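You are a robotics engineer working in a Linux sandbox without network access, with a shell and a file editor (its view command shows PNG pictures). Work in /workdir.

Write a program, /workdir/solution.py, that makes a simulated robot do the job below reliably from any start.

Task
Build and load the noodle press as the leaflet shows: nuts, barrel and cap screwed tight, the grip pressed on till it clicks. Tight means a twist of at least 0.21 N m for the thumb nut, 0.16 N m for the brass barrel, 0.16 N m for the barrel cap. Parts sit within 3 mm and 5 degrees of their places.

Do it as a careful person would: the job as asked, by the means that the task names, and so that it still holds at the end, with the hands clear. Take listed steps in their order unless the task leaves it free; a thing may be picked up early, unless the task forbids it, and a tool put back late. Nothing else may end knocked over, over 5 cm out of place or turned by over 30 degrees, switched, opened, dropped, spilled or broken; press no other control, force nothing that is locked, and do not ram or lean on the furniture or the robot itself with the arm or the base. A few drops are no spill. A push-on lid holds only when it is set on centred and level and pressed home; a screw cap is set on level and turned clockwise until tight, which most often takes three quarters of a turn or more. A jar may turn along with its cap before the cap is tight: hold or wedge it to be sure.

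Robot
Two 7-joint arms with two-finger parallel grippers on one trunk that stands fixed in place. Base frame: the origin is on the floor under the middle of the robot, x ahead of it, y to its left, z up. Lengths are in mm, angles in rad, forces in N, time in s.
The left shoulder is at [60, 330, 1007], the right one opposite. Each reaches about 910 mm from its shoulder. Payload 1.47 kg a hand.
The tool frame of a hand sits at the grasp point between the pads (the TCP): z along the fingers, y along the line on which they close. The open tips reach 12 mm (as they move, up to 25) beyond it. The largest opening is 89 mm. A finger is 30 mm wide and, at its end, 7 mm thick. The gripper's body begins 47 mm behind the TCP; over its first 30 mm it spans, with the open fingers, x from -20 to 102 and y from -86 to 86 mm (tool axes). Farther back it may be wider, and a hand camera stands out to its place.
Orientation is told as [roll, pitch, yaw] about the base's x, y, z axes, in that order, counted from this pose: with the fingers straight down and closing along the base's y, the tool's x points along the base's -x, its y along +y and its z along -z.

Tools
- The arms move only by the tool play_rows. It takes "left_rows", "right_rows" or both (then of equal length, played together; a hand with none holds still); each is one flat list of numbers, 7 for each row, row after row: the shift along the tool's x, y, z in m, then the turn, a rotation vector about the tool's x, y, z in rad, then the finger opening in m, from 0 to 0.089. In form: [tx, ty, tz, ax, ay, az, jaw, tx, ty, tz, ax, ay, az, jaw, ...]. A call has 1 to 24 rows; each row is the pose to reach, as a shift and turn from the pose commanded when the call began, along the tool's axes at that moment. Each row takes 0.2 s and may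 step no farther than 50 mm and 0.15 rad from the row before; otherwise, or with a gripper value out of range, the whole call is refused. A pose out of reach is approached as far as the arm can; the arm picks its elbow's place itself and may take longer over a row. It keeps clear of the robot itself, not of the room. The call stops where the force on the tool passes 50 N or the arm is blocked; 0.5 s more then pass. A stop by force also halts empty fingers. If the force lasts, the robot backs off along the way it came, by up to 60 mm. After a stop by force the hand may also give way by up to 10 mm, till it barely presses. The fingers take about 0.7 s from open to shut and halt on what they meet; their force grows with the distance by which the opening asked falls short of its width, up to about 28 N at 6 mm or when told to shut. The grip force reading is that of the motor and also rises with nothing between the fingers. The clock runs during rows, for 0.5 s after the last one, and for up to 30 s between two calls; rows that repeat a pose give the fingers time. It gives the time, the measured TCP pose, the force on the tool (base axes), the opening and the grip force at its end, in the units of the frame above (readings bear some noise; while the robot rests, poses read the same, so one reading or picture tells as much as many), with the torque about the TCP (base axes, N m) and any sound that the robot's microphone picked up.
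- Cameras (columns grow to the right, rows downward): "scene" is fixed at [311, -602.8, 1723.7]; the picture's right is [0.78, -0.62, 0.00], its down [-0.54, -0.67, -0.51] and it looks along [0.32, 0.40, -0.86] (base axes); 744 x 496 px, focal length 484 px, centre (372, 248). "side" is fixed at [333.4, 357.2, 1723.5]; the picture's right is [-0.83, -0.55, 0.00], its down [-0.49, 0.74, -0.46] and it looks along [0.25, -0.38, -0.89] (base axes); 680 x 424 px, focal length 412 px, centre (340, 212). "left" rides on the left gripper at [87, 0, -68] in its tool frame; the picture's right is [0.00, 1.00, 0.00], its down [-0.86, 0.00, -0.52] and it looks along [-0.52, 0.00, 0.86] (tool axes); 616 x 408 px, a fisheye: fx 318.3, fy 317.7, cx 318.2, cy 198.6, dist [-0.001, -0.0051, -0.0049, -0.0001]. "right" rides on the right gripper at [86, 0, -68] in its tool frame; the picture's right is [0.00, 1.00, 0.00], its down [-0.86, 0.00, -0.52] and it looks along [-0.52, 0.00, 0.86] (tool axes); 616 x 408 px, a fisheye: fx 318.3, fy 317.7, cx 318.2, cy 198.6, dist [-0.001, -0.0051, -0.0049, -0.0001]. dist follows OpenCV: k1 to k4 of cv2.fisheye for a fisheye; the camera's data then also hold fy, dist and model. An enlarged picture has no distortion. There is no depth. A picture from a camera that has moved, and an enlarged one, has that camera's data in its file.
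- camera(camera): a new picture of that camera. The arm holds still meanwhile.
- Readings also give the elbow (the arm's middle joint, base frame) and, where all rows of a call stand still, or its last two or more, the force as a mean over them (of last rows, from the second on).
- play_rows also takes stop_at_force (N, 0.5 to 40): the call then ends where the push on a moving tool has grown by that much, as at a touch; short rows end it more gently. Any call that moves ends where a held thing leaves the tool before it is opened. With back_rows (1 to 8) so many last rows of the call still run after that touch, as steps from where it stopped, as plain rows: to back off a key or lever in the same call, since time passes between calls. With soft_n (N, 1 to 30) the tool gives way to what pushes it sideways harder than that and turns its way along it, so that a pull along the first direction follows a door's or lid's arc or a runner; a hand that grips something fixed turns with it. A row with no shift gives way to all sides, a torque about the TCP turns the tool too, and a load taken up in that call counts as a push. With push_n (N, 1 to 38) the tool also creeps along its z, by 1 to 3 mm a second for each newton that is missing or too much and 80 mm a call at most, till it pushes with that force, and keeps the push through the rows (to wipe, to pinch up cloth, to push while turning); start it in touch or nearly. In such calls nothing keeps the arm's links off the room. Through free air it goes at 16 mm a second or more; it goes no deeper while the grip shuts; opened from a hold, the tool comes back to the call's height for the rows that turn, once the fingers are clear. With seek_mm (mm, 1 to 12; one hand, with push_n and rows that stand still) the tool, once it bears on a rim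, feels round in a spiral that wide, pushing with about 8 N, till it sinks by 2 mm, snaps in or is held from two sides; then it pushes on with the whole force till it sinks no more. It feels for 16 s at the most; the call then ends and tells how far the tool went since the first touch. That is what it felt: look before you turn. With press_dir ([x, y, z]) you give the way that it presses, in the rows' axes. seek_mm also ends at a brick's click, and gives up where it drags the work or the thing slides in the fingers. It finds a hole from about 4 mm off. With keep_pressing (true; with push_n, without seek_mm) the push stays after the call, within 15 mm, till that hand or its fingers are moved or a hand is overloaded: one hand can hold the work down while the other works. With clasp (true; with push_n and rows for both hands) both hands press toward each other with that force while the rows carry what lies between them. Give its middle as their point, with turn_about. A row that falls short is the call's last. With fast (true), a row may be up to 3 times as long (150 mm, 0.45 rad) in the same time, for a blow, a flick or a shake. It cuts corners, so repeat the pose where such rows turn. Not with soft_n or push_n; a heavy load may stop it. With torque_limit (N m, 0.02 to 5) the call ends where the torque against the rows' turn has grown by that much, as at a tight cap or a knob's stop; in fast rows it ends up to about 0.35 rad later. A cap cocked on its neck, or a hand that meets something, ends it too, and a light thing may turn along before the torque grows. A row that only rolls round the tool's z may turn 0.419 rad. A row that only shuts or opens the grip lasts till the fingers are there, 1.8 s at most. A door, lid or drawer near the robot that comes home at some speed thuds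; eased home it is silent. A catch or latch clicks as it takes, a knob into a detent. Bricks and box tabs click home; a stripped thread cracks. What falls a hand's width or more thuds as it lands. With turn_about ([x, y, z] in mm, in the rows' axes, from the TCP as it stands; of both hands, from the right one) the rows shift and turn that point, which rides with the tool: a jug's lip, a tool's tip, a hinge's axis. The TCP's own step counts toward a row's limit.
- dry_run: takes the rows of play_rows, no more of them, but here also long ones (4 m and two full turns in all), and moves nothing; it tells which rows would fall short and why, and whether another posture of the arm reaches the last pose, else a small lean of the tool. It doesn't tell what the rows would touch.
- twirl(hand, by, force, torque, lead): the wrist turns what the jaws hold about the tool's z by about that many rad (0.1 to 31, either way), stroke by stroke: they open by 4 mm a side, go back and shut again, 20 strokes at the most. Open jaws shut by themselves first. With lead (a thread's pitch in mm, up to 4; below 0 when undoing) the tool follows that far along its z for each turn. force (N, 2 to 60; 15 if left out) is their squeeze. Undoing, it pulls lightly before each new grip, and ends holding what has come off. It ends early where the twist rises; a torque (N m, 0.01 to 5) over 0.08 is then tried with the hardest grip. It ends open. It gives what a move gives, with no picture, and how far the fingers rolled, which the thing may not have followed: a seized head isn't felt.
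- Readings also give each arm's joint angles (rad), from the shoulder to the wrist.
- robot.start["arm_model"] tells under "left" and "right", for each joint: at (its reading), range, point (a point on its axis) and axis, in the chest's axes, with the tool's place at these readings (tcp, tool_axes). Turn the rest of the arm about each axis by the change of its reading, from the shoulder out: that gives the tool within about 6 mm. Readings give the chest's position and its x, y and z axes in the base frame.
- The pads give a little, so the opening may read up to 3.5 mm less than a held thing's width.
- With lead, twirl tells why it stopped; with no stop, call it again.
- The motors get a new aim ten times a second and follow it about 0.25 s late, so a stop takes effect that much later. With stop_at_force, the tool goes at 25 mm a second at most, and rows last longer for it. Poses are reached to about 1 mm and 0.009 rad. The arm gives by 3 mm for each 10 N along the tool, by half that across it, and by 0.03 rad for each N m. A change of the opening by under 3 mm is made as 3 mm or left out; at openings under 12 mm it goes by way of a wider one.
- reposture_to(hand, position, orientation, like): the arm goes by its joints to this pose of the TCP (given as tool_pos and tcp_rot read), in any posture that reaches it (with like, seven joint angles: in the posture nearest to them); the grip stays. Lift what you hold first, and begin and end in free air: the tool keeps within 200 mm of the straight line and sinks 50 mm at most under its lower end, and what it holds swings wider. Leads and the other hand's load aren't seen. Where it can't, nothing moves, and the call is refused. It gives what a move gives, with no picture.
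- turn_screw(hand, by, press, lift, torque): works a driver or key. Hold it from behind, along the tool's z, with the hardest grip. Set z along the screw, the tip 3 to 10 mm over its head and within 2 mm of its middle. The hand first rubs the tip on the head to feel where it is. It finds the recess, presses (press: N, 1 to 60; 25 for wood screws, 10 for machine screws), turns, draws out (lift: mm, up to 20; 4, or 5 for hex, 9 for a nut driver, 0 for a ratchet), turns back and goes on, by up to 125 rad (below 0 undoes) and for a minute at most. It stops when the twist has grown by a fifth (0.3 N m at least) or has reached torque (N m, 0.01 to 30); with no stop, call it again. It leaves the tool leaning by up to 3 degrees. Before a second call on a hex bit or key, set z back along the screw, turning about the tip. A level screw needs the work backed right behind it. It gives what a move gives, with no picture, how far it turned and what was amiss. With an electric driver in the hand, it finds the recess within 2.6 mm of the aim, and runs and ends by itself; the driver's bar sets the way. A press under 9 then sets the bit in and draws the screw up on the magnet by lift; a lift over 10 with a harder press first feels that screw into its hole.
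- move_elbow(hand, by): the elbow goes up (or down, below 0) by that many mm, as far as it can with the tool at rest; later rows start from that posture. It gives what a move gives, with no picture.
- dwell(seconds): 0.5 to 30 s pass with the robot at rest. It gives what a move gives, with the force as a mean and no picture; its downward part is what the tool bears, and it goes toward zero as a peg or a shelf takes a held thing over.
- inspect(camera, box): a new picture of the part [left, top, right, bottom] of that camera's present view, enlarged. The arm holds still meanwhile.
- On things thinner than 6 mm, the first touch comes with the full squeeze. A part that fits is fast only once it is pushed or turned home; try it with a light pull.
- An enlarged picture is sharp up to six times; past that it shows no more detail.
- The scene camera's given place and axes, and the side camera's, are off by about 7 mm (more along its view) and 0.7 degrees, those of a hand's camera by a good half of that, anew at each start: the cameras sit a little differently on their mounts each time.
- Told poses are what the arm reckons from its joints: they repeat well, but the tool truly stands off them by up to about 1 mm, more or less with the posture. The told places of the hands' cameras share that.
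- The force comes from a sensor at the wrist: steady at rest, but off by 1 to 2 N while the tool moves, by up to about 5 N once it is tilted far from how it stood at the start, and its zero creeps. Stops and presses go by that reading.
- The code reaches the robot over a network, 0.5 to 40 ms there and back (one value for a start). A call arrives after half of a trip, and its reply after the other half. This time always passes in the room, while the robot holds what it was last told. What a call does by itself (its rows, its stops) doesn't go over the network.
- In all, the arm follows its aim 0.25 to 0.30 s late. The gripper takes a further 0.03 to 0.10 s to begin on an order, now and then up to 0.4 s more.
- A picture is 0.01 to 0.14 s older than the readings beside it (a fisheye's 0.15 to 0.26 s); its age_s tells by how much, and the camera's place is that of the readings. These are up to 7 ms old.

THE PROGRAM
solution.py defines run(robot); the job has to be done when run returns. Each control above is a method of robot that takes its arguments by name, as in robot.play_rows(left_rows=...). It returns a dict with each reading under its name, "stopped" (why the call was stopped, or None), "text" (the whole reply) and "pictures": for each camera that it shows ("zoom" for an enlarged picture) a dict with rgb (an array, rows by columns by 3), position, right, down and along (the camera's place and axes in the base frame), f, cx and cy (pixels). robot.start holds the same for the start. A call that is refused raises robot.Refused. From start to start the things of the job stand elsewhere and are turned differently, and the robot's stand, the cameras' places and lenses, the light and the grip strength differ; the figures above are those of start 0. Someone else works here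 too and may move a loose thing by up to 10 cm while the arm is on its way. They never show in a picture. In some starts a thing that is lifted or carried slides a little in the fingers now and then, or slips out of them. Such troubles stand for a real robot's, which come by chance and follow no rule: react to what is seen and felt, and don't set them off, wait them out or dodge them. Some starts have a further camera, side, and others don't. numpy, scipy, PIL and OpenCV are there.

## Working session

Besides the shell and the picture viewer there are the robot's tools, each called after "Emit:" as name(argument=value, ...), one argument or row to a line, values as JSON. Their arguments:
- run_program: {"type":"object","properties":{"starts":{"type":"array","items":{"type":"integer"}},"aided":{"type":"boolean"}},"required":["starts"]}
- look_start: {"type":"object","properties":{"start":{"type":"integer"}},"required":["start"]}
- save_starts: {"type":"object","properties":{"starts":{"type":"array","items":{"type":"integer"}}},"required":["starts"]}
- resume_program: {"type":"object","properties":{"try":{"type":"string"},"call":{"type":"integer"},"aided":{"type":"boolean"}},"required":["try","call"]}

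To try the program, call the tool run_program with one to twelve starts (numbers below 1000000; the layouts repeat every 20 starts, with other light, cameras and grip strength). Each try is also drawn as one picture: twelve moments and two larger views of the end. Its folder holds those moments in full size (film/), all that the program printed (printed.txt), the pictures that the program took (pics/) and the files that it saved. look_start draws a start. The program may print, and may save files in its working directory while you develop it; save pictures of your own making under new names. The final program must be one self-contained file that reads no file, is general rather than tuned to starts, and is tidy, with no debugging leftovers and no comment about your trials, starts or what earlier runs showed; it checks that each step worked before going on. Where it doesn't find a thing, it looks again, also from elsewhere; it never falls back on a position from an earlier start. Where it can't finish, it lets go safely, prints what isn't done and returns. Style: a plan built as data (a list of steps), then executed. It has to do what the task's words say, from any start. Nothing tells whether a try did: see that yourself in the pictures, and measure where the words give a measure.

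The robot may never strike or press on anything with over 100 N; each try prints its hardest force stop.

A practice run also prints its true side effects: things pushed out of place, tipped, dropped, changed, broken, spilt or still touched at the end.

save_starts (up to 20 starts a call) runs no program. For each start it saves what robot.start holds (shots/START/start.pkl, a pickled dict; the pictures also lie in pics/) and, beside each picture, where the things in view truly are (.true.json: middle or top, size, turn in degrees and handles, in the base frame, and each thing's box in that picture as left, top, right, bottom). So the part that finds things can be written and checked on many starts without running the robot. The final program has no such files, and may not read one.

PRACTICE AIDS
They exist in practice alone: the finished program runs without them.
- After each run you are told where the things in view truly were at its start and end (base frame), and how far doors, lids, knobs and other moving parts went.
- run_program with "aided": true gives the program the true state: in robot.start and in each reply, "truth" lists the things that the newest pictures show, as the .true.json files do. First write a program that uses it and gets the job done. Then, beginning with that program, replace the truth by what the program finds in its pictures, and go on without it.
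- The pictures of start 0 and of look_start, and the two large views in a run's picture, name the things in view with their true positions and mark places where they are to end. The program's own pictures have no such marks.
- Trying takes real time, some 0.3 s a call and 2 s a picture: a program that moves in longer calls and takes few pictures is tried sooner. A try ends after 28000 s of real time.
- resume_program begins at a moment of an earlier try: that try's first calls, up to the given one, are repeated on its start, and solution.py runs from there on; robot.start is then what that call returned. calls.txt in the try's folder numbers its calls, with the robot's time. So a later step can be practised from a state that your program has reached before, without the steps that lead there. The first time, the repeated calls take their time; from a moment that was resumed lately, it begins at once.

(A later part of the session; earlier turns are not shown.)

```bash
cd /workdir; sed -n 1496,1531p solution.py; sed -n 1568,1664p solution.py; sed -n 1909,1940p solution.py; for d in runs/043_start3* runs/044_start3*; do echo "$d: $(ls $d/pics | grep -E '_(scene)\.png' | sort -n | tr '\n' ' ')"; done
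python3 - <<'E'
from PIL import Image, ImageDraw
import glob,re
d='runs/044_start311/pics/'
fs=sorted([f for f in glob.glob(d+'*.png') if 547<=int(re.search(r'/(\d+)_[a-z]+\.png',f)[1])<=570],key=lambda f:int(re.search(r'/(\d+)_[a-z]+\.png',f)[1]))
W=Image.new('RGB',(4*310,3*210))
for i,f in enumerate(fs[:12]):
    im=Image.open(f).convert('RGB'); im.thumbnail((308,208)); ImageDraw.Draw(im).text((3,3),f.split('/')[-1],fill='yellow'); W.paste(im,(i%4*310,i//4*210))
W.save('/tmp/die311.png')
E
```

```text
        return room

    def survey(self, near=UP, wary=False):
        """Looks for all that is not known yet: with the fixed cameras, then by hand, beginning near a place.

        If it is wary, it takes a second look at each find.
        """
        scene, table = self.scene, self.scene.table
        top, spots = table.rows(np.arange(10, 480, 30), 30), table.rows([80, 220, 350], 170)

        def pictures():
            for camera in self.cameras:
                for arm in sorted(self.arms, key=lambda arm: arm.parked):
                    self.park(arm)
                yield self.link.mosaic(camera, np.vstack([top, top + 80 * UP]))
            for spot in sorted(spots, key=lambda spot: span(spot - near)):
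                arm = self.nearest_arm(spot)
                if span(spot - arm.shoulder) < 850 and self.hover(arm, spot):
                    yield arm.look()

        views = pictures()
        while scene.incomplete() and (picture := next(views, None)):
            known = scene.things
            scene.add_missing(picture)
            for thing in scene.without(*known) if wary else ():
                try:
                    self.look_over(thing)
                except Lost:
                    scene.forget(thing)

    def look_over(self, thing):
        """Brings the nearer hand over a thing, if there is room, and makes sure of where the thing is."""
        arm = self.nearest_arm(thing.middle)
        if self.hover(arm, thing.middle):
            self.glance(arm, thing)

    def glance(self, arm, thing):
        """Makes sure with the hand camera that a thing and its neighbours are still where they were."""
        scene = self.scene
        picture = arm.look()
        gone = scene.update(picture, thing.middle, arm.carried())
        if thing in gone:
            raise Lost(thing)

    def examine(self, arm, thing):
        """Takes a close look at which way up a thing lies and, if it is a leg, whether it stands on the rack."""
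        scene = self.scene
        picture, others = arm.look(thing.points, 25), scene.near(thing)
        known = match(picture, [thing], 6, 0.1, others)[0]
        mark, ray = face_middle(picture, known), sight_step(known, picture.pose.p)
        fits = [recognise(picture, thing.kind, thing.kind in scene.tumbled, mark, others, bearing(thing.axis))]
        if thing.kind == "leg":
            fits += [match(picture, [known.shifted(ray * (scene.table.z + top - known.bottom))], 6, 0.1, others)[0]
                     for top in (0, RACK_TOP)]
        seen = max(fits, key=lambda fit: fit.score)
        if seen.score > max(1.15 * known.score, 0.7 * SURE[thing.kind]):
            thing.pose = seen.pose

    def measure(self, arm, thing, reach=6.0):
        """Takes a close look at a loose thing, or at a part of the press; gives how far it stood off."""
        scene, before = self.scene, thing.points
        picture, others = arm.look(thing.points, reach + 6), scene.near(thing) + arm.carried()
        seen = match(picture, [thing], reach, 0.08, others)[0]
        if seen.score < 0.7 * SURE[thing.kind]:
            return np.inf
        scene.move(thing, seen.pose)
        return span(thing.points - before).max()


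# ---------------------------------------------------------------- handling the parts

SIDE_GIVE = 0.15


class Handler(Observer):
    """Picks things up, carries them and sets them down."""

    @staticmethod
    def approach(arm, thing, pose):
        """Comes down from just above with the open fingers on either side of a thing."""
        if arm.follow([pose.raised(arm.pose.p[2] - pose.p[2] - 4), pose], 25, stop_at_force=5)["stopped"]:
            raise Trouble(f"the fingers met something on their way to the {thing.kind}")

    @staticmethod
    def shut(arm, thing):
        """Shuts the fingers on a thing; on a soft one from close by, and anew if they halt too early."""
        hold = HOLDS[thing.kind]
        spread = 0 if upright(thing) else 0.15 * hold.width
        if hold.jaw:
            for closer in (0.0, 0.2, 0.4, 0.6):
                arm.rest(3, hold.width + 4)
                arm.rest(3, hold.jaw - closer)
                if arm.gap < hold.jaw + 0.5:
                    break
        else:
            arm.rest(1, 0)
        if not -6.5 - spread < arm.gap - hold.width < 2 + spread:
            raise Trouble(f"the fingers did not shut on the {thing.kind}")

    def pick(self, thing, plan):
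        """Takes a loose thing in the way that the plan gives for where it lies; gives that transfer."""
        for _ in range(5):
            transfer = plan()
            if not transfer:
                raise Trouble(f"the {thing.kind} cannot be taken where it lies")
            arm, before = transfer.arm, thing.pose
            if not arm.mount_error:
                self.calibrate(arm)
                continue
            self.travel(arm, self.above(arm, transfer.pick, HOVER), OPEN)
            self.glance(arm, thing)
            if thing.kind in (*self.scene.tumbled, "leg"):
                self.examine(arm, thing)
            self.measure(arm, thing)
            transfer = plan()
            if not transfer or transfer.arm is not arm or span(thing.pose.p - before.p) > 25:
                continue
            heading, tilt, gap = heading_of(transfer.pick.R), tilt_of(transfer.pick.R), open_gap(thing.kind)
            rise = thing.points[:, 2].max() + 8 - hand_corners(transfer.pick, gap)[0, :, 2].min()
            self.travel(arm, transfer.pick.raised(rise), gap)
            if self.measure(arm, thing, 4) > 3:
                continue
            pose = grasp_pose(thing, min(headings(thing, arm), key=lambda h: abs(wrap(h - heading))), tilt)
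            self.approach(arm, thing, pose)
            self.shut(arm, thing)
            self.scene.loose.remove(thing)
            arm.held, arm.hold = thing, arm.pose.inverse() @ thing.pose
            arm.hold = arm.hold.shifted((0, -arm.hold.outer(UP * HOLDS[thing.kind].low)[1], 0))
            arm.go(arm.pose.raised(35), speed=50)
            if self.check_hold(arm) < 6:
                return transfer
            self.set_down(arm, thing.pose)
        raise Trouble(f"the {thing.kind} does not stay in its place")
                self.relocate(thing, staging)

    def fetch(self, step):
        """Gets a step's part into a hand, by way of other places if need be; gives the arm and the part's seat."""
        scene = self.scene
        parts = [thing for thing in scene.loose if thing.kind == step.kind]
        thing = min(parts, key=lambda thing: (span(thing.middle - scene.base.middle) > 130, span(thing.middle)))
        for _ in range(3):
            if not plumb(thing):
                remedy = staging_transfer if upright(thing) else righting_transfer
                self.relocate(thing, self.make_feasible(thing, partial(remedy, scene, self.arms, thing)))
        transfer = self.pick(thing, self.make_feasible(thing, partial(self.press_transfer, step, thing)))
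        chosen = scene.base.pose.inverse() @ transfer.goal
        seat = min(self.seats(step), key=lambda seat: span(seat.p - chosen.p))
        return transfer.arm, min(turned_goals(thing, seat), key=lambda goal: np.linalg.norm(goal.R - chosen.R))

    def make_feasible(self, thing, plan):
        """Moves a thing, or what hems it in, to a better place until the plan finds a way; gives the plan."""
        scene = self.scene
        if plan():
            return plan
        self.look_over(thing)
        self.give_room(thing)
        neighbours = sorted((other for other in scene.near(thing) if other in scene.loose and other.kind in HOLDS),
                            key=lambda other: span(other.middle - thing.middle))
        for other in [thing, *neighbours[:1], thing, *neighbours[1:2], thing]:
            staging = partial(staging_transfer, scene, self.arms, other, plan if other is thing else None)
            if not plan() and staging():
                self.relocate(other, staging)
        return plan

    def locate_press(self, arm, cover):
runs/043_start301: 000_scene.png 007_scene.png 196_scene.png 560_scene.png 
runs/043_start302: 000_scene.png 008_scene.png 280_scene.png 
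runs/043_start303: 000_scene.png 008_scene.png 
runs/043_start304: 000_scene.png 008_scene.png 
runs/043_start305: 000_scene.png 009_scene.png 
runs/043_start306: 000_scene.png 010_scene.png 
runs/043_start307: 000_scene.png 008_scene.png 
runs/043_start308: 000_scene.png 009_scene.png 
runs/043_start309: 000_scene.png 009_scene.png 
runs/043_start310: 000_scene.png 009_scene.png 
runs/044_start311: 000_scene.png 009_scene.png 
runs/044_start312: 000_scene.png 009_scene.png 650_scene.png 
runs/044_start313: 000_scene.png 008_scene.png 
runs/044_start314: 000_scene.png 007_scene.png 154_scene.png 184_scene.png 
runs/044_start315: 000_scene.png 009_scene.png 
runs/044_start316: 000_scene.png 008_scene.png 
runs/044_start317: 000_scene.png 007_scene.png 
runs/044_start318: 000_scene.png 009_scene.png 
runs/044_start319: 000_scene.png 008_scene.png 
runs/044_start320: 000_scene.png 009_scene.png 
```

View /tmp/die311.png

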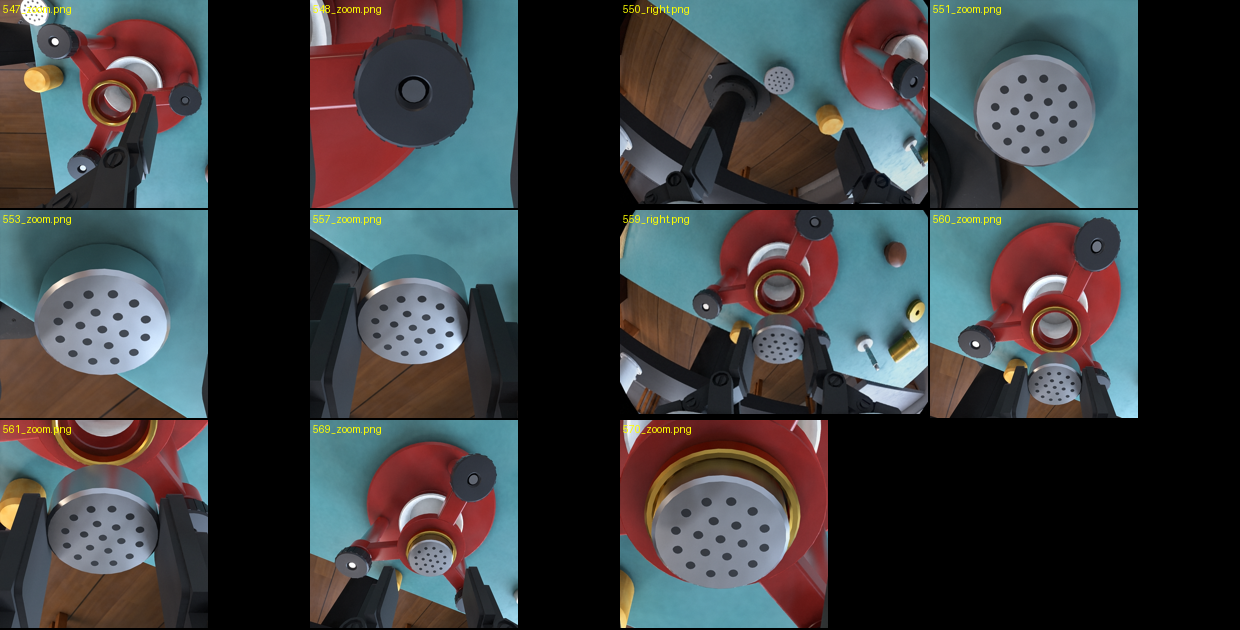

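```bash
cd /workdir; python3 - <<'E'
from PIL import Image, ImageDraw
import glob,re
num=lambda f:int(re.search(r'/(\d+)_[a-z]+\.png',f)[1])
def sheet(cases,out):
    W=Image.new('RGB',(7*230,len(cases)*2*165))
    for r,(d,n) in enumerate(cases):
        fs=sorted(glob.glob(f'runs/{d}/pics/*.png'),key=num)
        k=[num(f) for f in fs].index(n)
        for i,f in enumerate(fs[k-7:k+7]):
            im=Image.open(f).convert('RGB'); im.thumbnail((228,163)); dr=ImageDraw.Draw(im); dr.rectangle((0,0,115,12),fill='black'); dr.text((2,1),d[-3:]+' '+f.split('/')[-1][:-4],fill='yellow'); W.paste(im,(i%7*230,(2*r+i//7)*165))
    W.save(out)
sheet([('044_start312',650),('044_start314',154),('044_start314',184)],'/tmp/a.png')
sheet([('043_start301',196),('043_start301',560),('043_start302',280)],'/tmp/b.png')
E
```

```text
(no output)
```

View /tmp/a.png

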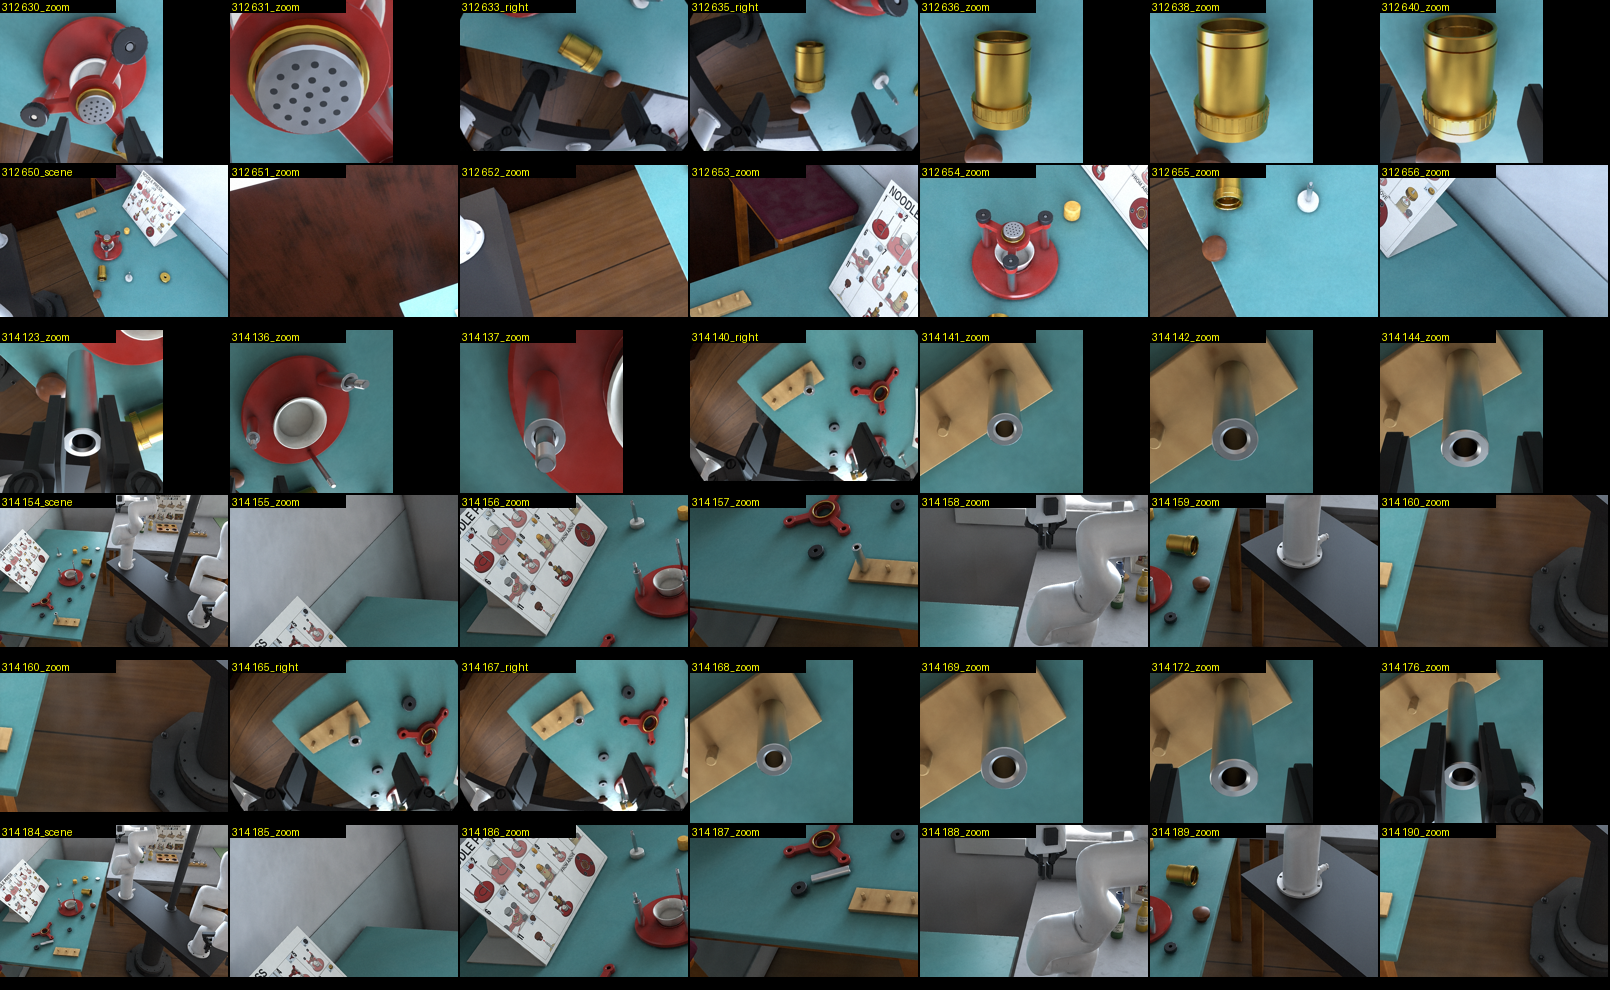

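View /tmp/b.png

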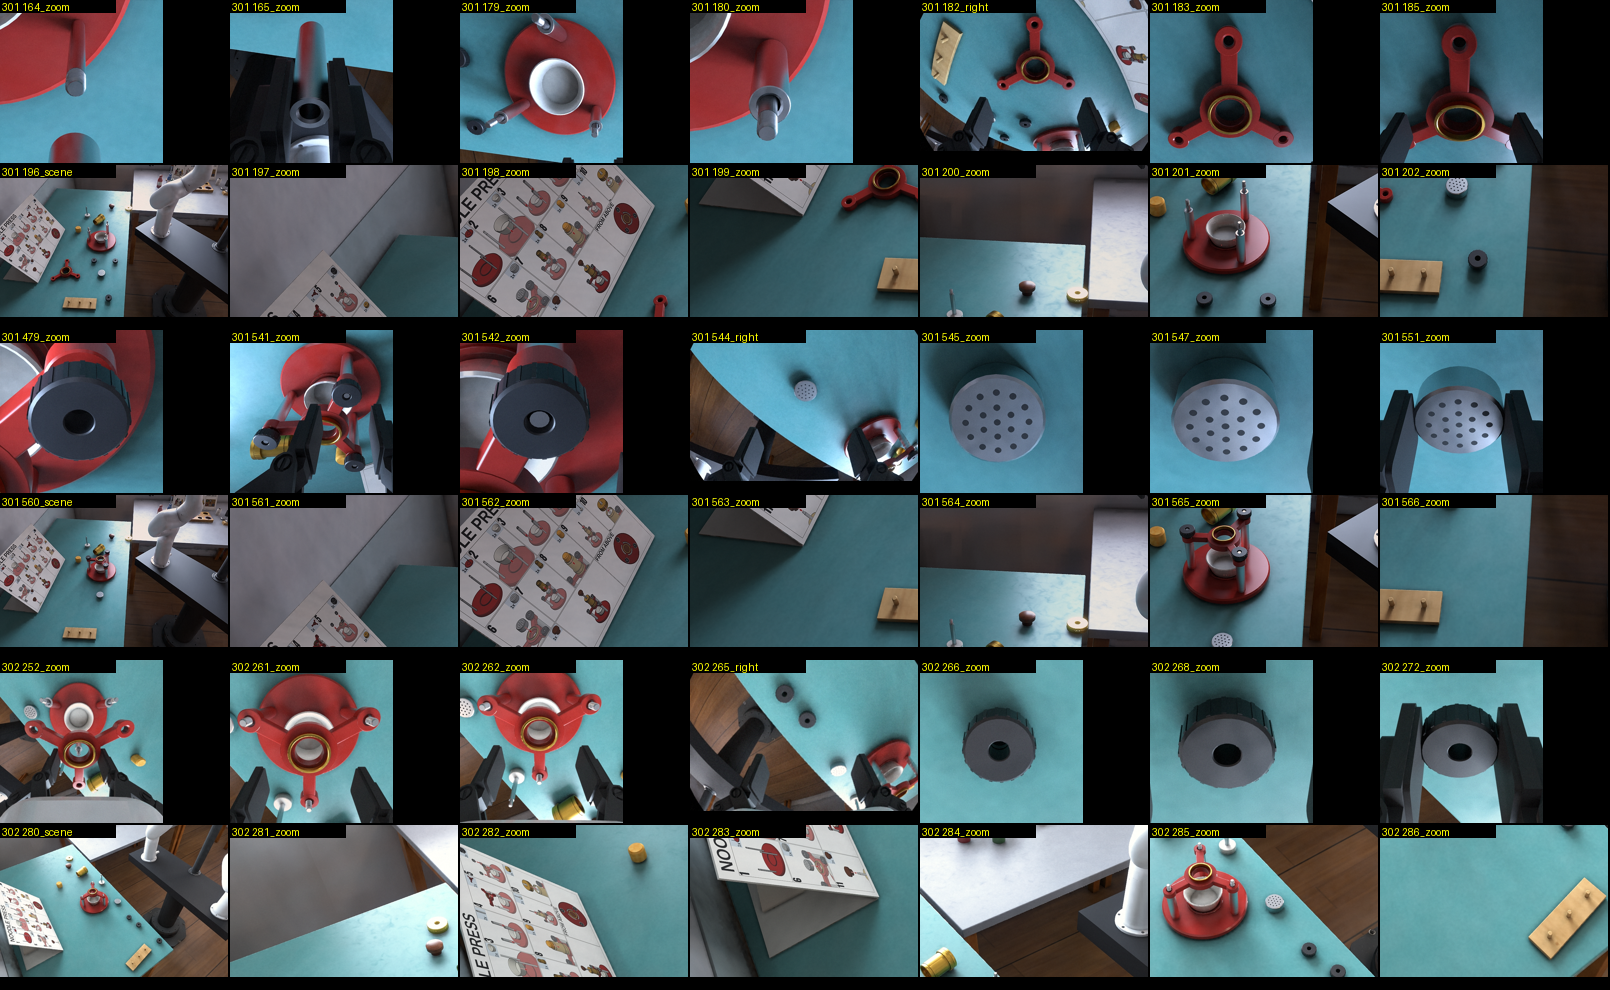

